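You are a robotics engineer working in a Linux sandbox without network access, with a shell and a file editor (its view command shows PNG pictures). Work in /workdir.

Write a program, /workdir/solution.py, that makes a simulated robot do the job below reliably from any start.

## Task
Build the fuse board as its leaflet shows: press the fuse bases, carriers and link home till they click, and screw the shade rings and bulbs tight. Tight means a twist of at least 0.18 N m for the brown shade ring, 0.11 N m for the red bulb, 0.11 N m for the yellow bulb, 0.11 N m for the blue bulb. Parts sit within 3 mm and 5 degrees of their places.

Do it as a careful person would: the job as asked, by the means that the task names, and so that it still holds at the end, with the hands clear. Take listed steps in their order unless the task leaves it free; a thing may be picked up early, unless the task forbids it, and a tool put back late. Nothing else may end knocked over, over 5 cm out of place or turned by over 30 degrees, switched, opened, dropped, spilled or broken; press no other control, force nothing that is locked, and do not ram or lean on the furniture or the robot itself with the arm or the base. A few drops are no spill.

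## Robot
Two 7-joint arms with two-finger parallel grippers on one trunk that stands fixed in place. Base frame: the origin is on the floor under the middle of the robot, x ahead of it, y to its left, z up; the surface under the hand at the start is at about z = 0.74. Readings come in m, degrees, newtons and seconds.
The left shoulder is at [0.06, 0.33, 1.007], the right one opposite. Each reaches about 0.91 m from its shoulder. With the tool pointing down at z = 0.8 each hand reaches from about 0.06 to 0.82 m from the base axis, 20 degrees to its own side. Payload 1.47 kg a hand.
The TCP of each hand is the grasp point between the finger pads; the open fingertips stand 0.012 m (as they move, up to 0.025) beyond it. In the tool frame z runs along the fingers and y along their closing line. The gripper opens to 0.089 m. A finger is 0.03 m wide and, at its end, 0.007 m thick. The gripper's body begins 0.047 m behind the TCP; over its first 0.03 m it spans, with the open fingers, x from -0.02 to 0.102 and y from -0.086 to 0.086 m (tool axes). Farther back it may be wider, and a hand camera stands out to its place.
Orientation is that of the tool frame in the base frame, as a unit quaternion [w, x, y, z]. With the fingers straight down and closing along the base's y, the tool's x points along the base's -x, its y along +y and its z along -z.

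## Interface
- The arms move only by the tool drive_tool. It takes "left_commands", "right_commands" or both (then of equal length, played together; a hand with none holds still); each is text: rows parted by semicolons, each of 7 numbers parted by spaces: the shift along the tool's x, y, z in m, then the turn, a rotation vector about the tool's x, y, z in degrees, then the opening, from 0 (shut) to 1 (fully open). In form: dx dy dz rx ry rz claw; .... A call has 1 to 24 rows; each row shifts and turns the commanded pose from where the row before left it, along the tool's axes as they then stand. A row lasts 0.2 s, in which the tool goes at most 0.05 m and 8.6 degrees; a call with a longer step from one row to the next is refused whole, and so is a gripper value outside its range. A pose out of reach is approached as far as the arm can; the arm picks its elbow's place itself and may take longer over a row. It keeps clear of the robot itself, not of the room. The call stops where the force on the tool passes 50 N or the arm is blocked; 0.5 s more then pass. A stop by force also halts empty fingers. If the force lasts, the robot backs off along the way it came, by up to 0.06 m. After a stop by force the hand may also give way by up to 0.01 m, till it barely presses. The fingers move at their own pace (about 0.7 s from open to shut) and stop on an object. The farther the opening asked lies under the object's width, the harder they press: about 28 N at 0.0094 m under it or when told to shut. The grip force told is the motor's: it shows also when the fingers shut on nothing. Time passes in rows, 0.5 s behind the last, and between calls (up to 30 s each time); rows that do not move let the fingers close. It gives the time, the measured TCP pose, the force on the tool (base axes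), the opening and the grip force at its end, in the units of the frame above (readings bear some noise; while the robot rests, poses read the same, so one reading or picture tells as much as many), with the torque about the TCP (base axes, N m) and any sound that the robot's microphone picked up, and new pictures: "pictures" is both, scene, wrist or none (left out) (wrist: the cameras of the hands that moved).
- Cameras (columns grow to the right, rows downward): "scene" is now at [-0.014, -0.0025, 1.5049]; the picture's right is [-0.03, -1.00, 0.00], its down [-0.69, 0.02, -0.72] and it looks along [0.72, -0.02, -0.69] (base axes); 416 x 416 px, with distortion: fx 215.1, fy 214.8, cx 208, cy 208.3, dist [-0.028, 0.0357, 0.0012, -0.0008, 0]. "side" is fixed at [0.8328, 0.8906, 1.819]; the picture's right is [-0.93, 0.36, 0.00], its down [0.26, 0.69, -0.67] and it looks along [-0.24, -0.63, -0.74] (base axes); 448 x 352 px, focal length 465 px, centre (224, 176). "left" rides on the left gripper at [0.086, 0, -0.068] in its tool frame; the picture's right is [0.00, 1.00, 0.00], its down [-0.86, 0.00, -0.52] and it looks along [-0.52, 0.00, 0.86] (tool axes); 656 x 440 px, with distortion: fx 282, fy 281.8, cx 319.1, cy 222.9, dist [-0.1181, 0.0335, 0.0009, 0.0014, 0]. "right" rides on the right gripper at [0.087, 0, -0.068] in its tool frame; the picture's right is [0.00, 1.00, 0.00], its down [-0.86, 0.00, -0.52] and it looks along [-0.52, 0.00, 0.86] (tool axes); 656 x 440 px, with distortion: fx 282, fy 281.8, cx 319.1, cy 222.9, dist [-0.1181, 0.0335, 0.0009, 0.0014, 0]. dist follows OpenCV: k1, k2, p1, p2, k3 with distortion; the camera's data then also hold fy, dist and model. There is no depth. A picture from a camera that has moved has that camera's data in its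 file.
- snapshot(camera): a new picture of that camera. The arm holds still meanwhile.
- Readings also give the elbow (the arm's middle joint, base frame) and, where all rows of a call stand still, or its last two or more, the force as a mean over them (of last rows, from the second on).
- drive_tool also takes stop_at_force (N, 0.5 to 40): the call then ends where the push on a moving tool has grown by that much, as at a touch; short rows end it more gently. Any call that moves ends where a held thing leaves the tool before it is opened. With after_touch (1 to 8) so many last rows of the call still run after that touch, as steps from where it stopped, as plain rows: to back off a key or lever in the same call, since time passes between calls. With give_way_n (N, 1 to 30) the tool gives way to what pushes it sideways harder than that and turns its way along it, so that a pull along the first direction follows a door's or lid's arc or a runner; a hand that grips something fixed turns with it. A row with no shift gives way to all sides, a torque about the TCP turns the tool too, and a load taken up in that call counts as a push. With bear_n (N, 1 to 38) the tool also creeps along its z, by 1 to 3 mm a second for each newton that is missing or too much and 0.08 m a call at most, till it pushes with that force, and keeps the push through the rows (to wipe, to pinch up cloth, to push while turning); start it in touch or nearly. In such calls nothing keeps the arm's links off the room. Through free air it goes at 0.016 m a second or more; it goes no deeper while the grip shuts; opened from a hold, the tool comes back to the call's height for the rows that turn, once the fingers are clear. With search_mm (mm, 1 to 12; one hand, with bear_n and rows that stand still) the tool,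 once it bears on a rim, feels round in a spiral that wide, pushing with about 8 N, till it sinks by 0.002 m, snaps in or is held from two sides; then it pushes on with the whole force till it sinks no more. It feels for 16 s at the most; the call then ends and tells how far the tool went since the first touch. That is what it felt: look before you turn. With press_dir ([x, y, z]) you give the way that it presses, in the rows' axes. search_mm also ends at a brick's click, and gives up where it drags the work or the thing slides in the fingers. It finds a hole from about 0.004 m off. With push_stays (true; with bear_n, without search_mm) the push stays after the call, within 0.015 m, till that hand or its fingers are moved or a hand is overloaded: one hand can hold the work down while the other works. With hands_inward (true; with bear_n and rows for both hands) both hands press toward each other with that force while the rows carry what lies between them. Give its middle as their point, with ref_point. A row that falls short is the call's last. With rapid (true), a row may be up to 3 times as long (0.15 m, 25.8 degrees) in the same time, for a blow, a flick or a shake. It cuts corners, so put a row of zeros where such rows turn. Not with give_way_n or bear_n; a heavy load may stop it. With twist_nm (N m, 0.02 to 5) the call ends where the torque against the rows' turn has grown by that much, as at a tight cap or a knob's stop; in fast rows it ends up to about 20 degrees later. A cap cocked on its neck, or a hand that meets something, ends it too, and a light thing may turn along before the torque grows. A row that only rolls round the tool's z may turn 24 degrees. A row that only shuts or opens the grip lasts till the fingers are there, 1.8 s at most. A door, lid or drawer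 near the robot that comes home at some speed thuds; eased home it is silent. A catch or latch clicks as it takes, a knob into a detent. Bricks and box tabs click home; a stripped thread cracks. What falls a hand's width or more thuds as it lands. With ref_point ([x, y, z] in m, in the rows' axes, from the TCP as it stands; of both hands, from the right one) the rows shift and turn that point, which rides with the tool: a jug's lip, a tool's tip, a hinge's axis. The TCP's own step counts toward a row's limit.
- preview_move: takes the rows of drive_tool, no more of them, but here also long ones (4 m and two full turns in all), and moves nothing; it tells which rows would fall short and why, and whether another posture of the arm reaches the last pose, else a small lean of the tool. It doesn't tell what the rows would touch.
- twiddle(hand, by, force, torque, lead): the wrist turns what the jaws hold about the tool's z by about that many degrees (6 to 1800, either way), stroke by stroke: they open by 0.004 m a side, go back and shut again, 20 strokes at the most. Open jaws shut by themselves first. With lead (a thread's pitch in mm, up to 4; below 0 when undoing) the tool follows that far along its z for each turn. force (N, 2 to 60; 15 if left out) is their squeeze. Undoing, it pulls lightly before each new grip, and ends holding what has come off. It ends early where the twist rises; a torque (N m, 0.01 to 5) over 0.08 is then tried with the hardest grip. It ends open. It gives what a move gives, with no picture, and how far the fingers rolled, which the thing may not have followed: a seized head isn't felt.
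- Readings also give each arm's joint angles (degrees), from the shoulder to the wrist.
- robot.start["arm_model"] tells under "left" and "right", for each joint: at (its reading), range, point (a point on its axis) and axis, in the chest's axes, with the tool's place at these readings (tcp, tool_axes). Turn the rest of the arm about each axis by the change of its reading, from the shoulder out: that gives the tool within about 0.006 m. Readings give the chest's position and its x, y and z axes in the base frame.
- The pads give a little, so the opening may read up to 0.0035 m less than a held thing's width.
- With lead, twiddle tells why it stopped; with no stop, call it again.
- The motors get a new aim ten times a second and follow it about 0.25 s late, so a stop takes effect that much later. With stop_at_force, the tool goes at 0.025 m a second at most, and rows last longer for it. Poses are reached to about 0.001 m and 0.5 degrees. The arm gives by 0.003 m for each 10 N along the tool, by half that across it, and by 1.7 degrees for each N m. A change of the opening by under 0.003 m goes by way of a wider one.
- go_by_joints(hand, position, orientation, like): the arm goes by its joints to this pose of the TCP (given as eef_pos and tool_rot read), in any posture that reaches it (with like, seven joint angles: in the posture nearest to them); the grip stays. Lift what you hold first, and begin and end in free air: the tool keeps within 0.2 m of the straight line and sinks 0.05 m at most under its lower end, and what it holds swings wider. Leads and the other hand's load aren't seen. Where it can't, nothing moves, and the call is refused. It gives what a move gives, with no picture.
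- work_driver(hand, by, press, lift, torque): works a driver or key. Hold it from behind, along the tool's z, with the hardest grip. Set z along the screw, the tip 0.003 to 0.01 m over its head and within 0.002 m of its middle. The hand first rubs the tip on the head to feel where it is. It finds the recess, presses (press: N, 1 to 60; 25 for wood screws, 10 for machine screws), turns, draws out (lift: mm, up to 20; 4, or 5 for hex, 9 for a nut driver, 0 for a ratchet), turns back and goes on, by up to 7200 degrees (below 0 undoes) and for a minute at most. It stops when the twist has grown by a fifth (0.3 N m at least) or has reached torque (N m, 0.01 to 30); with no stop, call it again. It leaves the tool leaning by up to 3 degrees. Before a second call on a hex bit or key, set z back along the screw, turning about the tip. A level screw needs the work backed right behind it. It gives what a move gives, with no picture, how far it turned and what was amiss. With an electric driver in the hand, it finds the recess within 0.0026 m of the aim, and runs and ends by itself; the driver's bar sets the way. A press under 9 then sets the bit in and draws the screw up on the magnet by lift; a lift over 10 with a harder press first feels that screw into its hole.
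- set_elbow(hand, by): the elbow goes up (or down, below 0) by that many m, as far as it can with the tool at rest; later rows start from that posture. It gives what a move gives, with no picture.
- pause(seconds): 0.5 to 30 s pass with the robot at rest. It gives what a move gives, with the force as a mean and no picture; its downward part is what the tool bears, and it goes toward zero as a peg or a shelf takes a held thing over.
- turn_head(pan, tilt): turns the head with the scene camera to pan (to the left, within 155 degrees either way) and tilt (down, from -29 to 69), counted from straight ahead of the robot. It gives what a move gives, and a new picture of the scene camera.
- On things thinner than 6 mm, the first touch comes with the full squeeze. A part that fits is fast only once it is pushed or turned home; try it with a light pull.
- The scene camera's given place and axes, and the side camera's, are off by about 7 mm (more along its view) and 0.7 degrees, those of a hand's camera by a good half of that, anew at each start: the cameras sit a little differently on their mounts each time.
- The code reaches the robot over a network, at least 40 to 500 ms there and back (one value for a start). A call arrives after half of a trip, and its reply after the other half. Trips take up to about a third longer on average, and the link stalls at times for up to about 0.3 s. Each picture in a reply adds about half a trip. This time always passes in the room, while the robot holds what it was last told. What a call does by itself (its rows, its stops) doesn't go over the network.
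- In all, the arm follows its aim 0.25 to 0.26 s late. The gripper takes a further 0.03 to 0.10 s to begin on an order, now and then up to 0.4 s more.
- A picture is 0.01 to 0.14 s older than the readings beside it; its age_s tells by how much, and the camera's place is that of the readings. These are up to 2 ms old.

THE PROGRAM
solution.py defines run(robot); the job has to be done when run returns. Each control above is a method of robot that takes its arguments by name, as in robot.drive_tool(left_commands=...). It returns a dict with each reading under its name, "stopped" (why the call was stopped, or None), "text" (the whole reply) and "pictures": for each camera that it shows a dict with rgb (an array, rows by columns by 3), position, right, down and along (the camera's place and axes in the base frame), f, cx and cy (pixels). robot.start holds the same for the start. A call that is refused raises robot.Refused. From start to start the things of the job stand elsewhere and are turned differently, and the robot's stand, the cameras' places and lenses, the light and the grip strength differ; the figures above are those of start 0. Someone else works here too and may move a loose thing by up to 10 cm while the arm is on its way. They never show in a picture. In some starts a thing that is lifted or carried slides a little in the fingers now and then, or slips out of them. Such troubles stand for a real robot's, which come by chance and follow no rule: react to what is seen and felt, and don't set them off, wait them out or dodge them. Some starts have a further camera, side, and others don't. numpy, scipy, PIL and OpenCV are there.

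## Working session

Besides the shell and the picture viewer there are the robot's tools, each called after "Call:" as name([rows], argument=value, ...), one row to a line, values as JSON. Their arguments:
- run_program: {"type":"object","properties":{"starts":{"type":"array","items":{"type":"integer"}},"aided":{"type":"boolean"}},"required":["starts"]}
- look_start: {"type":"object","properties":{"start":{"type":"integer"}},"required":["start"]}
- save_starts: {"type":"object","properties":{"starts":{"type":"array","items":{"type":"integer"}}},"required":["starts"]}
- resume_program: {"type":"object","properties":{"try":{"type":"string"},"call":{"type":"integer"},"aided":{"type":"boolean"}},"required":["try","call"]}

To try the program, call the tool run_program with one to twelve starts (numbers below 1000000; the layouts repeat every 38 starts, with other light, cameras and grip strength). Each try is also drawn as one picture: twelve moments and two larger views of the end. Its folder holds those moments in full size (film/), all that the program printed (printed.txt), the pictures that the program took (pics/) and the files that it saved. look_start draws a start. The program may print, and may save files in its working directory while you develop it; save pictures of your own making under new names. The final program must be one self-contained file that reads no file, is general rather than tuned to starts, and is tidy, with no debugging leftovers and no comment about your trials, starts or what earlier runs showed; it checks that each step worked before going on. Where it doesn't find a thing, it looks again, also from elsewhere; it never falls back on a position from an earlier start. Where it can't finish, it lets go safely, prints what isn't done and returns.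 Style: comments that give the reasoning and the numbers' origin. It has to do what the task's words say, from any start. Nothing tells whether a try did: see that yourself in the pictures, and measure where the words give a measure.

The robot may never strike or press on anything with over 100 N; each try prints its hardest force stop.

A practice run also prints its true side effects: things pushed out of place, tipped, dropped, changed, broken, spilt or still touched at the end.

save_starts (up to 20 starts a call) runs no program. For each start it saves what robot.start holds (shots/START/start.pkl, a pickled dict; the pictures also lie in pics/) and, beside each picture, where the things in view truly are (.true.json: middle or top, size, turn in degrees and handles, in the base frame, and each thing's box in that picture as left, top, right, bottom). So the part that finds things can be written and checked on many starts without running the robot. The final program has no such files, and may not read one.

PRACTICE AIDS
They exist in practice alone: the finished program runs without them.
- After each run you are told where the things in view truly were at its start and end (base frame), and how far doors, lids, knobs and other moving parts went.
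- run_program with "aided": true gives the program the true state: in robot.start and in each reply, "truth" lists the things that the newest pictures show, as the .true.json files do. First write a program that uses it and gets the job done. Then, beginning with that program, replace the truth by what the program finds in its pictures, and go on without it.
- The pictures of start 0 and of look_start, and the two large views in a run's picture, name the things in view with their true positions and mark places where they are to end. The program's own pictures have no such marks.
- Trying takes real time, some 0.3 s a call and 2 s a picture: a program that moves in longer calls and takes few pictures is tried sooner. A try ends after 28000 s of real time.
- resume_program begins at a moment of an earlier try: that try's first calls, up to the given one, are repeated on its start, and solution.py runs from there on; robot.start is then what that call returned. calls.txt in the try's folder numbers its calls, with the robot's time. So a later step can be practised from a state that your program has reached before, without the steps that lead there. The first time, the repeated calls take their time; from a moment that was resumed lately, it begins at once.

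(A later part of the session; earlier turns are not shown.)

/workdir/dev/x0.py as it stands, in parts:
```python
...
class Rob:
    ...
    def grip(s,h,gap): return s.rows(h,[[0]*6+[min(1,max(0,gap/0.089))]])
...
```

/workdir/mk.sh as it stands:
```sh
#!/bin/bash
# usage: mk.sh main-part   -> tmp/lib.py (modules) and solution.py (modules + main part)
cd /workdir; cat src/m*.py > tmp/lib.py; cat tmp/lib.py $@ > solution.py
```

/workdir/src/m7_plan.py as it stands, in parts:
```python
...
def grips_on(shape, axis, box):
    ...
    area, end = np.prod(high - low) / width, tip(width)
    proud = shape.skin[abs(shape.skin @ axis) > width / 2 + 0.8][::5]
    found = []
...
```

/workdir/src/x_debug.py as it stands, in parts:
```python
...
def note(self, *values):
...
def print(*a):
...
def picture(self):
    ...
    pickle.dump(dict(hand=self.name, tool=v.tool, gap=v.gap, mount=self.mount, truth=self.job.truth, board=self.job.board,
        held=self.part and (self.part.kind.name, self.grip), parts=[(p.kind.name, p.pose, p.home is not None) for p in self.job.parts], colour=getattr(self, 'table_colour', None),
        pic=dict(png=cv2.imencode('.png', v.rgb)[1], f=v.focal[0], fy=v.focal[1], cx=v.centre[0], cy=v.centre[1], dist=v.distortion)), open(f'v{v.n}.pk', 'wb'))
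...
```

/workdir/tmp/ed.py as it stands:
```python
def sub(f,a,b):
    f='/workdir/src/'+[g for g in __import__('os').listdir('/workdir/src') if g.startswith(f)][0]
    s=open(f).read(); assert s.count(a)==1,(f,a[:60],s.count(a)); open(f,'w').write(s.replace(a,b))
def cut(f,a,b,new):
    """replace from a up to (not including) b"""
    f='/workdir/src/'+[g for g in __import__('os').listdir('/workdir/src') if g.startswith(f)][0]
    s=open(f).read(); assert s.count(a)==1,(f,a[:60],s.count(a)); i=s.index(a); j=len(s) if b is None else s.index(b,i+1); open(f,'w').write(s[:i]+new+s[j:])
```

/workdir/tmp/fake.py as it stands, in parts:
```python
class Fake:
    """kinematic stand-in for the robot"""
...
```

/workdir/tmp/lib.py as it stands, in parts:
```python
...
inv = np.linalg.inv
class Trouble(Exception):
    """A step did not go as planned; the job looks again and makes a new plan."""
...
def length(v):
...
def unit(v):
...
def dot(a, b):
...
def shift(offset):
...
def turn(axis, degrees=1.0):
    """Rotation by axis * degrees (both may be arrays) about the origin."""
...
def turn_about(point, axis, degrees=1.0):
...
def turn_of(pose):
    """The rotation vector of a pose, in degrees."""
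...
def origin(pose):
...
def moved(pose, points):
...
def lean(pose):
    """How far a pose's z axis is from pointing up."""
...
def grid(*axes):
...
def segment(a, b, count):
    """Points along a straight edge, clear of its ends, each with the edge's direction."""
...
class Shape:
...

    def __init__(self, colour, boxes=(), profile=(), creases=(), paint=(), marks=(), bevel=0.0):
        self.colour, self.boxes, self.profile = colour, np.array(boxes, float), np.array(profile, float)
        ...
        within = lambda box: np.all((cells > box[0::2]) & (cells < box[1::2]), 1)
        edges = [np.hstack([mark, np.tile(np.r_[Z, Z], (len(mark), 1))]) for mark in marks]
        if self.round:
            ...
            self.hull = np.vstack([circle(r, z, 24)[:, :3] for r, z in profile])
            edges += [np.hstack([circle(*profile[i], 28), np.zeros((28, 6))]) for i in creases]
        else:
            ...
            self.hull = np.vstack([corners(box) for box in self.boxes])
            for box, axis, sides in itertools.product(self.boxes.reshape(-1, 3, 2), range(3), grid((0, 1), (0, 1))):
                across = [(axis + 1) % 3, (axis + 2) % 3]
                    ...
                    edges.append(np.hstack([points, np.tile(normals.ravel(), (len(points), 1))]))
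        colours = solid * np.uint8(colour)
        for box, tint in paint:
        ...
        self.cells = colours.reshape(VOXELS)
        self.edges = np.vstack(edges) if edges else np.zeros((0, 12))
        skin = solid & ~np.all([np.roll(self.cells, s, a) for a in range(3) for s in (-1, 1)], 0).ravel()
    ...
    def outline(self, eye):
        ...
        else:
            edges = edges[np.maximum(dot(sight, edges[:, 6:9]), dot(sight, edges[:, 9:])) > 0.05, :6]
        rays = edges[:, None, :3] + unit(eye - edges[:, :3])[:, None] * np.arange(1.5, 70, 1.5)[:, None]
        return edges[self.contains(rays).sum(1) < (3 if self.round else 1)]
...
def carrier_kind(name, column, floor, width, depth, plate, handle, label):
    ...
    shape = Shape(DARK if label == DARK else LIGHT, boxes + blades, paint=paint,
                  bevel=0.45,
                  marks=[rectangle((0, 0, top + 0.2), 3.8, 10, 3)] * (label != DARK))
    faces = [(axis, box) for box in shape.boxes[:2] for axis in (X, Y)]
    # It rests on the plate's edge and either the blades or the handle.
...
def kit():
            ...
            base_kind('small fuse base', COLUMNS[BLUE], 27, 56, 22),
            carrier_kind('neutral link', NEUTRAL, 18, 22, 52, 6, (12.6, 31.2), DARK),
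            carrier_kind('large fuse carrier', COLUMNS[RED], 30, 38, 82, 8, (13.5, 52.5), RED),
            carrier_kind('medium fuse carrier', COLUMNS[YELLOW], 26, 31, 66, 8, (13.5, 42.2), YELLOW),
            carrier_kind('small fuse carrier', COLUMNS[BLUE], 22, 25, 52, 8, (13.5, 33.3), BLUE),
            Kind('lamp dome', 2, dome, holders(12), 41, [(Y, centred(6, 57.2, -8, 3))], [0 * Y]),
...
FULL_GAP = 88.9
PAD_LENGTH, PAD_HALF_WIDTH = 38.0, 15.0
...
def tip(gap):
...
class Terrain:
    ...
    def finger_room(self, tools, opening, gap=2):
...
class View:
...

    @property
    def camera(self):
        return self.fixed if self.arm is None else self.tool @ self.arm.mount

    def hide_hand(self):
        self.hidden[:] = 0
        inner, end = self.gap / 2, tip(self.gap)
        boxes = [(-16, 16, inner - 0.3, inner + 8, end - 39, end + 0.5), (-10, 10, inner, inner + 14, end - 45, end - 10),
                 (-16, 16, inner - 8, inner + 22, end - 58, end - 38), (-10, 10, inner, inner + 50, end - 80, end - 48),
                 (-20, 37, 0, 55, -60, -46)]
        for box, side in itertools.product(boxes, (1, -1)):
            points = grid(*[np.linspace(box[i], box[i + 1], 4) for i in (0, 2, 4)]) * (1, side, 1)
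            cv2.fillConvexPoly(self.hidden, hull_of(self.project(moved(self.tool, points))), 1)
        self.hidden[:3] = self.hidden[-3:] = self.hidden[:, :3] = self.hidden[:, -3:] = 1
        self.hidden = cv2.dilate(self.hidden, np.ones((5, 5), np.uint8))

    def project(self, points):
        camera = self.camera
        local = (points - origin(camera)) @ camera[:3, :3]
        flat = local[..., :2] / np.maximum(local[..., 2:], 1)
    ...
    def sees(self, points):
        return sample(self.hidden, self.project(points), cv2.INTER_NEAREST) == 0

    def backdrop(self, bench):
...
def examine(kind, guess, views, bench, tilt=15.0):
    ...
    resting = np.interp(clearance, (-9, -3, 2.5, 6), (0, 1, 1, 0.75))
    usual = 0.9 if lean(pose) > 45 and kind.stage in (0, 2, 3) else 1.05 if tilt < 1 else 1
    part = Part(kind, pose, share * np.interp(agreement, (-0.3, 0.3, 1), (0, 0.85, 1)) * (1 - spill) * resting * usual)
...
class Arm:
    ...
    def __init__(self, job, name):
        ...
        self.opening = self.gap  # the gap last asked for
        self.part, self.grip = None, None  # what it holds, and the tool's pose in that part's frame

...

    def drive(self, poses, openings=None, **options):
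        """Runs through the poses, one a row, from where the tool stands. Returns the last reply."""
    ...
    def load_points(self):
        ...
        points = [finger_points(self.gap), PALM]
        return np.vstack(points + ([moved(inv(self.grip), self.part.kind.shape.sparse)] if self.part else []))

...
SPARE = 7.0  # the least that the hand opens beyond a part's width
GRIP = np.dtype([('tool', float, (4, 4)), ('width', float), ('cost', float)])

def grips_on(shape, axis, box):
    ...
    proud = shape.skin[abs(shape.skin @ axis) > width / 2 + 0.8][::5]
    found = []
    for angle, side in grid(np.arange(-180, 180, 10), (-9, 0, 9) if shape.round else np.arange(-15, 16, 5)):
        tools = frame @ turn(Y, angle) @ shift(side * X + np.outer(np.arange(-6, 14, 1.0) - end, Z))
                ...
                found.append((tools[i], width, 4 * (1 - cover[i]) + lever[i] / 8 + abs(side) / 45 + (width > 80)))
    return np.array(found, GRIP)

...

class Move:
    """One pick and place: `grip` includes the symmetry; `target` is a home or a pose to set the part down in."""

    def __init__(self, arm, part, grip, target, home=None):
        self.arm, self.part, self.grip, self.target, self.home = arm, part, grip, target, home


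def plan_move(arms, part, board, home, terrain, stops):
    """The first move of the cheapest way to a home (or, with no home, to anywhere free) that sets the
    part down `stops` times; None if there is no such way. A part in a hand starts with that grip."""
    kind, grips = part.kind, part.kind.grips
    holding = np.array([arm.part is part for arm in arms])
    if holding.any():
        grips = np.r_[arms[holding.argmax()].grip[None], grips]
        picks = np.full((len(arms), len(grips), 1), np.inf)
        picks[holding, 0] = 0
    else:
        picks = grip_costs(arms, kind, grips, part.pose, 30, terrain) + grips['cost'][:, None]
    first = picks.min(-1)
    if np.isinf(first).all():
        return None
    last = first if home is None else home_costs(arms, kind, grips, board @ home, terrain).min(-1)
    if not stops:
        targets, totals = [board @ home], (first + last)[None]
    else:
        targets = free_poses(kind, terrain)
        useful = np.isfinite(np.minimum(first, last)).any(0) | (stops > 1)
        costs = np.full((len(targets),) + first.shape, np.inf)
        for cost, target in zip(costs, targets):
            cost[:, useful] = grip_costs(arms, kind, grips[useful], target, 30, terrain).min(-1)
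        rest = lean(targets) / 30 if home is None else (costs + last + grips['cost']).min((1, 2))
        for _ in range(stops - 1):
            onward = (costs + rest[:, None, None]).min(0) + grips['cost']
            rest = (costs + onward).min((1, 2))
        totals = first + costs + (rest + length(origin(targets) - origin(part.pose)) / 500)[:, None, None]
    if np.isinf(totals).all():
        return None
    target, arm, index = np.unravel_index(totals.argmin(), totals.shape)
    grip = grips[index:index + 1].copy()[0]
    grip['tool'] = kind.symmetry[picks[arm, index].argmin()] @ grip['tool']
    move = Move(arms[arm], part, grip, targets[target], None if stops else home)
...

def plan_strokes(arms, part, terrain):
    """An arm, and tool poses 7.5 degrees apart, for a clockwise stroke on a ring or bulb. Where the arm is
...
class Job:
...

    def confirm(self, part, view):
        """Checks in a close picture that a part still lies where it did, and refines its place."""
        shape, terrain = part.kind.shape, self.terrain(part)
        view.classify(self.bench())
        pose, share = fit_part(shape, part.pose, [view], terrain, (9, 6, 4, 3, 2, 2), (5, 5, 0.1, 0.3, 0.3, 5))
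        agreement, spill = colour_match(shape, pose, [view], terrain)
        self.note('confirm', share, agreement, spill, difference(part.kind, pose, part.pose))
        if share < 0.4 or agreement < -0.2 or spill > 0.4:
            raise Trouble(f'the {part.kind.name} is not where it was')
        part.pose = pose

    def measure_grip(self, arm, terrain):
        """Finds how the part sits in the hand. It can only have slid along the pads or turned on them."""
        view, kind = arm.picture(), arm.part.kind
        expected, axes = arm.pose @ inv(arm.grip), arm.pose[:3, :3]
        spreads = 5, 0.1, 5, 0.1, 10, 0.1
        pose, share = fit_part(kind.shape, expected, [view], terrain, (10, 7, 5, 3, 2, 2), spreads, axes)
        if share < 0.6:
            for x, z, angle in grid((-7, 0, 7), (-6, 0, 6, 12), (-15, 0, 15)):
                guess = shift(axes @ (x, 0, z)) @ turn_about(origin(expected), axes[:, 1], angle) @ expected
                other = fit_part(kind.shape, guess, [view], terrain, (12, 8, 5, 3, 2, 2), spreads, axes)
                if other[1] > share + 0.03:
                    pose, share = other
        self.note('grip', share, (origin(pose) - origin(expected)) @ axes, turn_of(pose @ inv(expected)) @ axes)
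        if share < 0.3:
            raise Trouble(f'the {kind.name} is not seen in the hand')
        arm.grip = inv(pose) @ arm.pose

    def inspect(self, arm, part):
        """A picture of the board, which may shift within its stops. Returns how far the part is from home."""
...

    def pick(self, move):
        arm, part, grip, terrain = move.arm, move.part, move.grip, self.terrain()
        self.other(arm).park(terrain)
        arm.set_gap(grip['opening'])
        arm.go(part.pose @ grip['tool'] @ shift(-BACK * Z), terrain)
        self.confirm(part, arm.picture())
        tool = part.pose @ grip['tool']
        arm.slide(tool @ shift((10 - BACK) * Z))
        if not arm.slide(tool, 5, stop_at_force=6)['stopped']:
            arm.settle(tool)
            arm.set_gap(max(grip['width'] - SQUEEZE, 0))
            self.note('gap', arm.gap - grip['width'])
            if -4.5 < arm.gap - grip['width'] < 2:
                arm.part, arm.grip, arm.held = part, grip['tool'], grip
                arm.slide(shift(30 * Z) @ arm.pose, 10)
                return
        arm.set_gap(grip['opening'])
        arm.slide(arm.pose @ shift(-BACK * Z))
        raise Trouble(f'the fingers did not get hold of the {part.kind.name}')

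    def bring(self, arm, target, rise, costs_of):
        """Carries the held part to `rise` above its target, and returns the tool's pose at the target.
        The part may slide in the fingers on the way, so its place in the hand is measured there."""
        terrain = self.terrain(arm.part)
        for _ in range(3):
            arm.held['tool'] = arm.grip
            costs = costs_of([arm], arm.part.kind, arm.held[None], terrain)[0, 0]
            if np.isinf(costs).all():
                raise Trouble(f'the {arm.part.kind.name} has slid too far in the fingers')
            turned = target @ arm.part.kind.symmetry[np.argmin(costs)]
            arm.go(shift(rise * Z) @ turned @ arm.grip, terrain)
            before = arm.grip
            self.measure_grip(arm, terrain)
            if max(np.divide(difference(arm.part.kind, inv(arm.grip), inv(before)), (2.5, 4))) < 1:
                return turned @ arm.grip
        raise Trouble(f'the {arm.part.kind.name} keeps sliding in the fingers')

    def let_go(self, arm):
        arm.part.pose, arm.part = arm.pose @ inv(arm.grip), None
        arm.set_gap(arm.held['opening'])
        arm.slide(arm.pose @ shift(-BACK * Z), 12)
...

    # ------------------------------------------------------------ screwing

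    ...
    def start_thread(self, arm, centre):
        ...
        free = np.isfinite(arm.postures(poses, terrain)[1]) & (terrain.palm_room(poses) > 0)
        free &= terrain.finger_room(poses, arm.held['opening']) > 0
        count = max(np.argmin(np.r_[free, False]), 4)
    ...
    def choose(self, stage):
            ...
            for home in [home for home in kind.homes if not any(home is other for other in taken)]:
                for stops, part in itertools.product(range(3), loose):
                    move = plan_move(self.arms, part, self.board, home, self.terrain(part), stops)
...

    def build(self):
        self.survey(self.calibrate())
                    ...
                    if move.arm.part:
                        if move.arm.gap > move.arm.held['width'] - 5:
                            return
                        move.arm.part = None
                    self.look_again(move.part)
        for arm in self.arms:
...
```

```bash
cd /workdir; python3 - <<'E'
exec(open('/workdir/tmp/ed.py').read())
cut('m7','    found = []\n    for angle, side in','    return np.array(found, GRIP)','''    reach = 35 if axis[2] and len(proud) else 15  # a plate's rim is only pinched to get the part out of a corner
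    found = []
    for angle, side in grid(np.arange(-180, 180, 10), (-9, 0, 9) if shape.round else np.arange(-reach, reach + 1, 5)):
        tools = frame @ turn(Y, angle) @ shift(side * X + np.outer(np.arange(-12, 14, 1.0) - end, Z))
        x, _, z = np.moveaxis(moved(inv(tools), face), -1, 0)
        on_pad = (abs(x) < PAD_HALF_WIDTH - 1) & (z < end - 1) & (z > end - PAD_LENGTH)
        cover = np.minimum(on_pad.mean(1) * max(area / 300, 1), 1)  # 300 mm2 hold as well as the whole pad
        lever = length((on_pad @ face / np.maximum(on_pad.sum(1), 1)[:, None])[:, :2])
        x, _, z = np.moveaxis(moved(inv(tools), proud), -1, 0)
        in_the_way = ((abs(x) < PAD_HALF_WIDTH + 2) & (z < end + 2)).any(1) | (moved(inv(tools), shape.hull)[..., 2] < -40).any(1)
        usable = np.flatnonzero((cover > (0.55 if shape.round else 0.35 if reach < 20 else 0.15)) & ~in_the_way & (lever < reach))
        if len(usable):  # from the shallowest grip that holds to the shallowest that covers most
            for i in np.unique(np.linspace(usable[np.argmax(cover[usable])], usable[0], 3 if reach < 20 else 1).round().astype(int)):
                found.append((tools[i], width, 4 * (1 - cover[i]) + lever[i] / 8 + abs(side) / 45 + (width > 80)))
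''')
cut('m7','class Move:','def plan_strokes','''class Move:
    """One pick and place; `target` is the part's pose at a home, or one to set it down in."""

    def __init__(self, arm, part, grip, target, home, cost):
        self.arm, self.part, self.grip, self.target, self.home, self.cost = arm, part, grip, target, home, cost


def plan_move(arms, part, board, home, terrain, limit=np.inf):
    """The first move of the cheapest way to a home (or, with no home, to anywhere free), by up to three
    set-downs; None if there is none under the limit. A part in a hand starts with that grip."""
    kind, grips = part.kind, part.kind.grips
    holding = np.array([arm.part is part for arm in arms])
    if holding.any():
        grips = np.r_[np.array([arms[holding.argmax()].grip], GRIP), grips]
        picks = np.full((len(arms), len(grips), 1), np.inf)
        picks[holding, 0] = 0
    else:
        picks = grip_costs(arms, kind, grips, part.pose, 30, terrain) + grips['cost'][:, None]
    first = picks.min(-1)
    if np.isinf(first).all():
        return None
    last = first + np.inf if home is None else home_costs(arms, kind, grips, board @ home, terrain).min(-1)
    targets, totals = [None if home is None else board @ home], (first + last)[None]
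    if min(totals.min(), limit) > SET_DOWN:
        stops = free_poses(kind, terrain)
        costs = np.array([grip_costs(arms, kind, grips, stop, 30, terrain).min(-1) for stop in stops])
        rest = lean(stops) / 30 if home is None else (costs + last + grips['cost']).min((1, 2))
        for _ in range(2):
            onward = (costs + rest[:, None, None]).min(0) + grips['cost'] + SET_DOWN
            rest = np.minimum(rest, (costs + onward).min((1, 2)))
        rest += SET_DOWN + length(origin(stops) - origin(part.pose)) / 500
        targets, totals = targets + list(stops), np.concatenate([totals, first + costs + rest[:, None, None]])
    if not totals.min() < limit:
        return None
    target, arm, index = np.unravel_index(totals.argmin(), totals.shape)
    tool = kind.symmetry[picks[arm, index].argmin()] @ grips['tool'][index]
    return Move(arms[arm], part, (tool, grips['width'][index], 0), targets[target], None if target else home, totals.min())


''')
sub('m7',"GRIP = np.dtype","SET_DOWN = 4.0  # its cost, on a scale where a slant of 35 degrees or a pad a quarter bare costs 1\nGRIP = np.dtype")
sub('m1',"faces = [(axis, box) for box in shape.boxes[:2] for axis in (X, Y)]","faces = [(axis, box) for box in shape.boxes[:2] for axis in (X, Y)] + [(axis, shape.boxes[0]) for axis in (Z, -Z)]")
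E
cat > tmp/p1.py <<'E'
exec(open('tmp/lib.py').read()); exec(open('tmp/ld.py').read()); exec(open('tmp/fake.py').read())
t0=time.time(); K=kit(); KN={k.name:k for k in K}; print(time.time()-t0,[len(k.grips) for k in K])
for s in map(int,sys.argv[1:]):
    board,F=pickle.load(open(f'data/found{s}.pk','rb')); parts=[Part(KN[n],p,q) for n,p,q in F]
    job=types.SimpleNamespace(reading=Fake(s).start); arms=[Arm(job,'left'),Arm(job,'right')]; out=[]; t0=time.time()
    for k in K:
        for h in k.homes:
            c=sorted([p for p in parts if p.kind is k and p.home is None],key=lambda p:-p.pose[1,3])
            if not c: continue
            p=c[0]; ter=Terrain(board,[q for q in parts if q is not p]); txt=''
            for it in range(4):
                m=plan_move(arms,p,board,h,ter)
                if not m: txt+=f' NONE(l{lean(p.pose):.0f} {origin(inv(board)@p.pose).round()})'; break
                txt+=f" {m.arm.name[0]}{m.grip[1]:.0f}/{180-lean(p.pose@m.grip[0]):.0f}>{180-lean(m.target@m.grip[0]):.0f}/{m.cost:.1f}"; p.pose=m.target
                if m.home is not None: break
            p.pose=board@h; p.home=h; out.append(''.join(w[0] for w in k.name.split())+txt)
    print(s,round(time.time()-t0),'|',' | '.join(out),flush=True)
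E
cat > tmp/allp.sh <<'E'
cd /workdir; ./mk.sh src/x_debug.py; (python3 tmp/p1.py 0 1 2 3 4 5 6 7 8 > tmp/o1.txt 2>&1 &  python3 tmp/p1.py 9 10 11 12 16 18 27 33 35 > tmp/o2.txt 2>&1; wait); head -1 tmp/o1.txt; cat tmp/o1.txt tmp/o2.txt | python3 -c "
import sys
for l in sys.stdin:
    if '|' not in l: continue
    p=l.strip().split(' | '); print(p[0],'|'.join(q for q in p[1:] if q.count('/')>2 or 'NONE' in q or float(q.split('/')[-1])>3))"
E
bash tmp/allp.sh
```

```text
4.462262868881226 [1707, 1968, 2181, 1808, 1635, 1704, 1877, 324, 324, 324, 324, 324]
0 16 nl l31/5>150/13.7 l31/30>20/2.5|mfc l66/6>124/15.3 l66/26>50/10.3 l14/40>0/1.3|sfc NONE(l106 [143. 371. -16.])
1 7 nl l52/13>140/13.4 l13/50>0/2.4|sfc NONE(l106 [135.  78. -18.])
2 7 nl l52/4>150/10.6 l13/50>0/2.4|lfc l52/13>20/3.3
3 11 nl l52/15>140/11.8 r13/50>0/2.4|sfc l52/46>106/10.6 r14/46>0/1.8|sr r50/30>30/3.7|bb r44/40>40/3.5
4 11 nl l52/6>160/13.6 l13/50>0/2.4|sfc l52/6>146/10.7 l14/46>0/1.8
5 8 nl NONE(l104 [154. 331. -19.])|sfc r52/47>106/9.9 l14/46>0/1.8|sr l50/20>20/4.6
6 11 nl l52/5>145/18.8 l52/5>50/10.0 l13/50>0/2.4|sfc l33/27>30/3.4
7 8 sfc l52/7>146/12.5 l14/46>0/1.8
8 8 mfc l66/10>100/10.6 l14/40>0/1.3
9 37 mfb r33/30>130/11.4 r33/30>60/4.2|nl l52/6>160/12.1 l31/30>20/2.6|mfc l66/6>124/18.6 l66/26>50/10.3 l14/40>0/1.3|sfc r52/14>106/12.2 r14/46>0/1.8
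10 14 nl l52/27>125/21.4 l52/5>50/10.0 l13/50>0/2.4|sfc l52/6>146/10.8 l14/46>0/1.8
11 11 nl l31/4>150/12.3 l13/50>0/2.4|sfc l52/13>96/9.7 l14/46>0/1.8
12 11 nl l52/13>140/11.1 l13/50>0/2.4|sfc l33/6>146/11.4 l14/46>0/1.8
16 23 lfb l40/35>50/11.8 l40/30>60/4.3|sfc l33/6>146/11.5 l14/46>0/1.8|sr r50/20>20/4.0
18 15 nl l31/4>150/12.3 l31/30>20/2.6|mfc r66/25>130/12.1 l14/40>0/1.3|sfc l33/6>146/12.5 l14/46>0/1.8
27 7 nl l31/30>30/3.6|sfc l52/27>126/11.3 r14/46>0/1.8
33 4 nl NONE(l105 [155. 112. -19.])|sr r50/20>20/3.3|rb r44/41>40/3.1|bb r44/50>30/3.9
35 14 nl l52/25>125/17.4 r52/5>50/10.2 r13/50>0/2.4|sfc l33/4>50/5.0
```

```bash
cd /workdir; sed -i 's/0.35 if reach < 20 else 0.15/0.35 if reach < 20 else 0.1/' src/m7_plan.py; ./mk.sh src/x_debug.py; cat > tmp/p2.py <<'E'
exec(open('tmp/lib.py').read()); exec(open('tmp/ld.py').read()); exec(open('tmp/fake.py').read())
K=kit(); KN={k.name:k for k in K}
for s,name in ((0,'small fuse carrier'),(1,'small fuse carrier'),(5,'neutral link'),(33,'neutral link')):
    board,F=pickle.load(open(f'data/found{s}.pk','rb')); parts=[Part(KN[n],p,q) for n,p,q in F]
    job=types.SimpleNamespace(reading=Fake(s).start); arms=[Arm(job,'left'),Arm(job,'right')]
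    p=[q for q in parts if q.kind.name==name][0]; ter=Terrain(board,[q for q in parts if q.kind.stage>1]); k=p.kind; g=k.grips[k.grips['width']<9]
    tools=(p.pose@k.symmetry@g['tool'][:,None]).reshape(-1,4,4); slant=180-lean(tools); w=np.repeat(g['width'],2); o=w+7
    a=slant<62; b=a&(ter.finger_room(tools,w)>0)&(ter.finger_room(tools,o)>0); c=b&(ter.palm_room(tools)>0); d=c&np.isfinite(arms[0].postures(tools,ter)[1])
    print(s,name,len(g),[m.sum() for m in (a,b,c,d)])
    for i in np.flatnonzero(d)[np.argsort(np.repeat(g['cost'],2)[d])][:4]:
        t=inv(p.pose)@tools[i]; print('  ',t[:3,2],moved(t,np.array([[0,0,tip(7)]])),g['cost'][i//2].round(1),slant[i].round())
    m=plan_move(arms,p,board,k.homes[0],ter); print(m and m.cost)
E
python3 tmp/p2.py
```

```text
0 small fuse carrier 0 [np.int64(0), np.int64(0), np.int64(0), np.int64(0)]
None
1 small fuse carrier 0 [np.int64(0), np.int64(0), np.int64(0), np.int64(0)]
None
5 neutral link 0 [np.int64(0), np.int64(0), np.int64(0), np.int64(0)]
None
33 neutral link 0 [np.int64(0), np.int64(0), np.int64(0), np.int64(0)]
None
```

```bash
cd /workdir; sed -i 's/abs(shape.skin @ axis) > width/abs((shape.skin - origin(frame)) @ axis) > width/' src/m7_plan.py; ./mk.sh src/x_debug.py; python3 tmp/p2.py
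```

```text
0 small fuse carrier 134 [np.int64(124), np.int64(4), np.int64(0), np.int64(0)]
None
1 small fuse carrier 134 [np.int64(124), np.int64(56), np.int64(40), np.int64(38)]
   [-1.  0.  0.] [[10.05 -0.   -3.  ]] 4.7 16.0
   [-1.  0.  0.] [[10.05 -0.   -3.  ]] 4.7 16.0
   [-1. -0.  0.] [[10.05  5.   -3.  ]] 4.9 16.0
   [-1.  0.  0.] [[10.05  5.   -3.  ]] 4.9 16.0
12.944459220596393
5 neutral link 124 [np.int64(124), np.int64(38), np.int64(31), np.int64(0)]
None
33 neutral link 124 [np.int64(124), np.int64(56), np.int64(41), np.int64(12)]
   [-0.98  0.17 -0.  ] [[  7.31 -21.6   -3.  ]] 6.8 18.0
   [-0.98  0.17 -0.  ] [[  7.31 -21.6   -3.  ]] 6.8 18.0
   [-0.98  0.17 -0.  ] [[  7.31 -21.6   -3.  ]] 6.9 18.0
   [-0.98  0.17 -0.  ] [[  7.31 -21.6   -3.  ]] 6.9 18.0
16.717144967685257
```

```bash
cd /workdir; python3 - <<'E'
exec(open('/workdir/tmp/ed.py').read())
# pinch: deepest usable
sub('m7',"np.linspace(usable[np.argmax(cover[usable])], usable[0], 3 if reach < 20 else 1).round().astype(int)):",
 "np.linspace(usable[0], usable[np.argmax(cover[usable])], 3).round().astype(int) if reach < 20 else usable[-1]):")
sub('m7',"(z < end + 2)).any(1)","(z < end + 1.7)).any(1)")
sub('m7','''    def __init__(self, arm, part, grip, target, home, cost):
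        self.arm, self.part, self.grip, self.target, self.home, self.cost = arm, part, grip, target, home, cost
''','''    def __init__(self, arm, part, approach, grip, target, home, cost):
        self.arm, self.part, self.approach, self.grip = arm, part, approach, grip
        self.target, self.home, self.cost = target, home, cost


def pick_costs(arms, part, terrain):
    """The costs of picking a part, and the turns of it that they refer to. A lying carrier that is
    pinched by the plate's upper rim rolls into line with the pads, so those may come at it askew."""
    kind, grips = part.kind, part.kind.grips
    turns, extras = [np.eye(4)], [grips['cost']]
    if kind.stage == 1 and lean(part.pose) > 80:
        side = np.sign(part.pose[2, 0])
        rim = side * kind.shape.boxes[0, 1], 0, kind.shape.boxes[0, 4:].mean()
        for angle in (14, 28):
            turns.append(turn_about(rim, Y, side * angle))
            extras.append(np.where(grips['width'] < 9, grips['cost'] + angle / 28, np.inf))
    costs = [grip_costs(arms, kind, grips, part.pose @ askew, 30, terrain) + extra[:, None] for askew, extra in zip(turns, extras)]
    return np.concatenate(costs, -1), np.concatenate([askew @ kind.symmetry for askew in turns])
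''')
sub('m7','''        grips = np.r_[np.array([arms[holding.argmax()].grip], GRIP), grips]
        picks = np.full((len(arms), len(grips), 1), np.inf)
''','''        grips = np.r_[arms[holding.argmax()].grip, grips]
        picks, turns = np.full((len(arms), len(grips), 1), np.inf), kind.symmetry
''')
sub('m7',"        picks = grip_costs(arms, kind, grips, part.pose, 30, terrain) + grips['cost'][:, None]\n","        picks, turns = pick_costs(arms, part, terrain)\n")
cut('m7',"    tool = kind.symmetry[picks","\n\ndef plan_strokes",'''    approach = turns[picks[arm, index].argmin()] @ grips['tool'][index]
    return Move(arms[arm], part, approach, grips[[index]], targets[target], None if target else home, totals.min())
''')
# rounded boxes
sub('m1',"paint=(), marks=(), bevel=0.0):","paint=(), marks=(), roundings=(0,)):")
sub('m1',"edges = [np.hstack([mark, np.tile(np.r_[Z, Z], (len(mark), 1))]) for mark in marks]","edges = [np.hstack([mark, np.tile(np.r_[Z, Z, 0], (len(mark), 1))]) for mark in marks]")
sub('m1',"np.zeros((28, 6))]) for i","np.zeros((28, 7))]) for i")
sub('m1',"np.zeros((0, 12))","np.zeros((0, 13))")
cut('m1',"            for box, axis, sides in itertools.product(self.boxes","        colours = solid",'''            for (box, radius), axis, sides in itertools.product(zip(self.boxes, roundings), range(3), grid((0, 1), (0, 1))):
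                box, across = box.reshape(3, 2) + (radius, -radius), [(axis + 1) % 3, (axis + 2) % 3]
                ends = box.T.copy()
                ends[:, across] = box[across, sides.astype(int)]
                if np.ptp(box[axis]) > 4:  # each edge point carries the normals of its two faces, and its rounding
                    points = segment(*ends, int(np.ptp(box[axis]) / 7) + 2)
                    normals = np.eye(3)[across] * (2 * sides[:, None] - 1)
                    edges.append(np.hstack([points, np.tile(np.r_[normals.ravel(), radius], (len(points), 1))]))
''')
sub('m1','''            edges = edges[np.maximum(dot(sight, edges[:, 6:9]), dot(sight, edges[:, 9:])) > 0.05, :6]
''','''            first, second = dot(sight, edges[:, 6:9])[:, None], dot(sight, edges[:, 9:12])[:, None]
            grazed = unit(np.where(first * second < 0, abs(second) * edges[:, 6:9] + abs(first) * edges[:, 9:12], edges[:, 6:9] + edges[:, 9:12]))
            edges = np.hstack([edges[:, :3] + edges[:, 12:] * grazed, edges[:, 3:6]])[np.maximum(first, second)[:, 0] > 0.05]
''')
sub('m1',"                  bevel=0.45,\n","                  roundings=(1, 2, 0.2, 0.2),\n")
# slab visibility
cut('m4',"    def hide_hand(self):","    def project",'''    def hide_hand(self):
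        """Masks the hand. What lies between the pads is hidden only by the links and the body above them."""
        inner, end = self.gap / 2, tip(self.gap)
        boxes = [(-16, 16, inner - 8, inner + 22, end - 58, end - 38), (-10, 10, inner, inner + 50, end - 80, end - 48),
                 (-20, 37, 0, 55, -60, -46),
                 (-16, 16, inner - 0.3, inner + 8, end - 39, end + 0.5), (-10, 10, inner, inner + 14, end - 45, end - 10)]
        self.hidden[:3] = self.hidden[-3:] = self.hidden[:, :3] = self.hidden[:, -3:] = 1
        for (index, box), side in itertools.product(enumerate(boxes), (1, -1)):
            points = grid(*[np.linspace(box[i], box[i + 1], 4) for i in (0, 2, 4)]) * (1, side, 1)
            mask = np.zeros_like(self.hidden)
            cv2.fillConvexPoly(mask, hull_of(self.project(moved(self.tool, points))), 2 if index > 2 else 1)
            self.hidden |= mask
        self.hidden = cv2.dilate(self.hidden & 1, np.ones((5, 5), np.uint8)) | cv2.dilate(self.hidden & 2, np.ones((5, 5), np.uint8))

''')
sub('m4','''        return sample(self.hidden, self.project(points), cv2.INTER_NEAREST) == 0
''','''        hidden = sample(self.hidden, self.project(points), cv2.INTER_NEAREST)
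        between = self.arm is not None and abs((points - origin(self.tool)) @ self.tool[:3, 1]) < self.gap / 2 + 0.7
        return (hidden == 0) | (hidden == 2) & between
''')
sub('m5',"usual = 0.9 if lean(pose) > 45 and kind.stage in (0, 2, 3)","usual = 0.8 if lean(pose) > 45 and kind.stage in (0, 2, 3)")
sub('m6',"self.part, self.grip = None, None  # what it holds, and the tool's pose in that part's frame","self.part, self.grip = None, None  # what it holds, and how: a GRIP array of one")
sub('m6',"moved(inv(self.grip), self.part.kind.shape.sparse)","moved(inv(self.hold), self.part.kind.shape.sparse)")
sub('m6','''    def drive(self, poses''','''    @property
    def hold(self):
        """The tool's pose in the frame of the part that it holds."""
        return self.grip['tool'][0]

    def drive(self, poses''')
cut('m8',"    def confirm(self","    def inspect",'''    def confirm(self, part, view):
        """Checks in a close picture that a part still lies where it did, and refines its place.
        Edges decide, as the glossy parts mirror their surroundings when they are seen at a slant."""
        pose, share = fit_part(part.kind.shape, part.pose, [view], self.terrain(part), (9, 6, 4, 3, 2, 2), (3, 3, 0.1, 0.3, 0.3, 3))
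        self.note('confirm', share, difference(part.kind, pose, part.pose))
        if share < 0.45:
            raise Trouble(f'the {part.kind.name} is not where it was')
        part.pose = pose

    def measure_grip(self, arm, terrain):
        """Finds how the part sits in the hand. It can only have slid along the pads or turned on them."""
        view, kind = arm.picture(), arm.part.kind
        expected, axes = arm.pose @ inv(arm.hold), arm.pose[:3, :3]
        pose, share = fit_part(kind.shape, expected, [view], terrain, (5, 4, 3, 2, 2), (0.4, 0.1, 0.4, 0.1, 0.7, 0.1), axes)
        if share < 0.6:
            first = share
            for x, z, angle in grid((0, -7, 7), (0, -6, 6, 12), (0, -15, 15)):
                guess = shift(axes @ (x, 0, z)) @ turn_about(origin(expected), axes[:, 1], angle) @ expected
                other = fit_part(kind.shape, guess, [view], terrain, (12, 8, 5, 3, 2, 2), (5, 0.1, 5, 0.1, 10, 0.1), axes)
                if other[1] > max(share, first + 0.1):
                    pose, share = other
        self.note('grip', share, (origin(pose) - origin(expected)) @ axes, turn_of(pose @ inv(expected)) @ axes)
        if share < 0.25:
            raise Trouble(f'the {kind.name} is not seen in the hand')
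        arm.grip['tool'] = inv(pose) @ arm.pose

''')
cut('m8',"    def pick(self","    # ------------------------------------------------------------ screwing",'''    def pick(self, move):
        arm, part, width = move.arm, move.part, move.grip['width'][0]
        openings = np.minimum(width + np.array([SPARE, 10, 13, 16]), FULL_GAP)
        roomy = self.terrain(part).finger_room(part.pose @ move.approach, np.minimum(openings + 3, FULL_GAP)) > 0
        opening, terrain = openings[roomy].max(initial=openings[0]), self.terrain()
        self.other(arm).park(terrain)
        arm.set_gap(opening)
        arm.go(part.pose @ move.approach @ shift(-BACK * Z), terrain)
        self.confirm(part, arm.picture())
        tool = part.pose @ move.approach
        arm.slide(tool @ shift((10 - BACK) * Z))
        if not arm.slide(tool, 5, stop_at_force=6)['stopped']:
            arm.settle(tool)
            arm.set_gap(max(width - SQUEEZE, 0))
            self.note('gap', arm.gap - width)
            if -3.5 < arm.gap - width < 2:
                arm.part, arm.grip = part, move.grip
                arm.slide(shift(30 * Z) @ arm.pose, 10)
                return
        arm.set_gap(opening)
        arm.slide(arm.pose @ shift(-BACK * Z))
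        raise Trouble(f'the fingers did not get hold of the {part.kind.name}')

    def bring(self, move):
        """Carries the held part over its target, and returns the tool's pose there. The part
        may slide in the fingers on the way, so its place in the hand is measured on arrival."""
        arm, kind, terrain = move.arm, move.part.kind, self.terrain(move.part)
        target, rise = (move.target, 30) if move.home is None else (shift(kind.thread * Z) @ move.target, kind.entry - kind.thread + 15)
        for _ in range(3):
            if move.home is None:
                costs = grip_costs([arm], kind, arm.grip, target, rise, terrain)[0, 0]
            else:
                costs = home_costs([arm], kind, arm.grip, move.target, terrain)[0, 0]
            if np.isinf(costs).all():
                raise Trouble(f'the {kind.name} has slid too far in the fingers')
            turned, before = target @ kind.symmetry[np.argmin(costs)], arm.hold.copy()
            arm.go(shift(rise * Z) @ turned @ before, terrain)
            self.measure_grip(arm, terrain)
            if max(np.divide(difference(kind, inv(arm.hold), inv(before)), (2.5, 4))) < 1:
                return turned @ arm.hold
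        raise Trouble(f'the {kind.name} keeps sliding in the fingers')

    def let_go(self, arm):
        arm.part.pose, arm.part = arm.pose @ inv(arm.hold), None
        arm.set_gap(arm.grip['width'][0] + SPARE)
        arm.slide(arm.pose @ shift(-BACK * Z), 12)

    def set_down(self, move):
        arm, tool = move.arm, self.bring(move)
        arm.slide(shift(4 * Z) @ tool)
        arm.settle(shift(4 * Z) @ tool)
        arm.slide(shift(-6 * Z) @ tool, 0.6, stop_at_force=2.5)
        self.note('down', origin(arm.pose) - origin(tool))
        self.let_go(arm)
        move.part.pose = move.target

    def insert(self, move):
        arm, part, kind, tool = move.arm, move.part, move.part.kind, self.bring(move)
        depth, clicks = kind.entry - kind.thread, self.clicks
        height = lambda: (origin(arm.pose) - origin(tool))[2]
        down = (-Z @ tool[:3, :3]).tolist()
        arm.slide(shift((depth + 3) * Z) @ tool)
        arm.settle(shift((depth + 3) * Z) @ tool)
        arm.slide(shift(-5 * Z) @ tool, 1 if depth < 20 else 2, stop_at_force=4)
        self.note('lowered', origin(arm.pose) - origin(tool), arm.read('wrist_force'))
        if height() > (depth - 3 if kind.stage < 2 else 3):
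            arm.drive([arm.pose] * 2, bear_n=14 if kind.stage < 2 else 8, search_mm=3, press_dir=down)
            self.note('searched', origin(arm.pose) - origin(tool), self.clicks - clicks)
            if height() > depth - 2:
                arm.slide(shift((depth + 15) * Z) @ tool)
                raise Trouble(f'the {kind.name} did not go in')
        if kind.stage < 2:
            arm.drive([arm.pose] * 10, bear_n=18, press_dir=down)
            self.note('pressed', origin(arm.pose) - origin(tool), arm.read('wrist_force'), arm.read('mean force'), self.clicks - clicks)
        if kind.thread:
            self.start_thread(arm, origin(move.target))
        self.let_go(arm)
        part.home, part.pose = move.home, move.target
        part.fast = kind.stage == 2 or self.clicks > clicks

''')
sub('m8',"terrain.finger_room(poses, arm.held['opening'])","terrain.finger_room(poses, arm.grip['width'][0] + SPARE)")
cut('m8',"                for stops, part in itertools","    def build",'''                for limit, part in itertools.product((SET_DOWN, np.inf), loose):
                    move = plan_move(self.arms, part, self.board, home, self.terrain(part), limit)
                    if move:
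                        return move

    def carry_out(self, move):
        arm, part = move.arm, move.part
        self.note('move', part.kind.name, arm.name, move.grip['width'][0], 180 - lean(part.pose @ move.approach), 180 - lean(move.grip['tool'][0]), move.home is None, move.cost)
        self.pick(move)
        for attempt in range(4):
            try:
                (self.set_down if move.home is None else self.insert)(move)
                break
            except Trouble as trouble:
                if arm.gap < arm.grip['width'][0] - 4:
                    raise
                print('REPLAN', trouble)
                move = plan_move(self.arms, part, self.board, move.home if attempt < 1 else None, self.terrain(part))
                if not move:
                    raise
        if part.home is not None:
            if part.kind.thread:
                arm = self.screw(part)
            self.inspect(arm, part)

''')
sub('m8',"move.arm.held['width'] - 5","move.arm.grip['width'][0] - 4")
sub('m8',"""                    self.look_again(move.part)""","""                    if move.part.home is not None:
                        return
                    self.look_again(move.part)""")
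sub('x_debug',"self.part.kind.name, self.grip)","self.part.kind.name, self.hold)")
E
sed -i 's/{m.grip\[1\]:.0f}\/{180-lean(p.pose@m.grip\[0\]):.0f}>{180-lean(m.target@m.grip\[0\]):.0f}/{m.grip[0][1]:.0f}\/{180-lean(p.pose@m.approach):.0f}>{180-lean(m.grip[0][0]):.0f}/' tmp/p1.py; ./mk.sh src/x_debug.py; python3 tmp/p1.py 0 1 5 33 | cut -c1-250; python3 - <<'E'
exec(open('/workdir/tmp/lib.py').read())
k=kit()[6]
for t in (106,-106):
    pose=turn(Y,t); side=np.sign(pose[2,0]); print(lean(pose@turn_about((side*12.5,0,-3),Y,side*14)))
E
```

```text
3.995877981185913 [1707, 1968, 2181, 1964, 2031, 2006, 2035, 324, 324, 324, 324, 324]
0 24 | lfb l40/0>0/0.0 | mfb r70/10>0/0.1 | sfb l56/0>0/0.0 | nl l6/15>90/12.9 r13/50>0/2.4 | lfc l14/33>10/1.2 | mfc l66/6>120/15.3 l66/26>90/10.3 l14/40>0/1.3 | sfc l8/11>90/14.6 l14/46>0/1.8 | ld l57/10>10/0.8 | ld r57/4>10/0.5 | ld r57/10>10/1.1 
1 12 | mfb l70/0>0/0.0 | sfb l27/0>0/0.0 | nl l6/13>90/13.3 l13/50>0/2.4 | lfc l14/0>0/0.0 | mfc l14/0>0/0.0 | sfc l8/16>90/12.9 l14/46>0/1.8 | ld r57/10>10/1.1 | ld r57/10>10/0.7 | sr r50/10>10/1.9 | sr r50/0>0/0.8 | sr r50/10>10/2.0 | rb r44/20>20/
5 12 | lfb l40/0>0/0.0 | mfb l70/0>0/0.0 | sfb l56/0>0/0.0 | nl l6/14>90/14.6 r13/50>0/2.4 | lfc l14/0>0/0.0 | mfc l14/0>0/0.0 | sfc r52/47>60/9.9 l14/46>0/1.8 | ld l57/0>0/0.0 | ld l57/10>10/0.5 | ld r57/0>0/0.1 | sr l50/20>20/4.6 | sr r50/10>10/1.8
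33 7 | lfb l40/10>10/0.3 | mfb l33/10>0/0.2 | sfb l56/0>0/0.0 | nl l6/10>90/15.2 l13/50>0/2.4 | lfc l14/0>0/0.0 | mfc l14/0>0/0.0 | sfc l14/0>0/0.0 | ld l57/0>0/0.0 | ld l57/10>10/0.6 | ld r57/10>10/1.0 | sr l50/0>0/0.7 | sr r50/20>20/3.3 | sr r50/20
91.99999999999999
91.99999999999999
```

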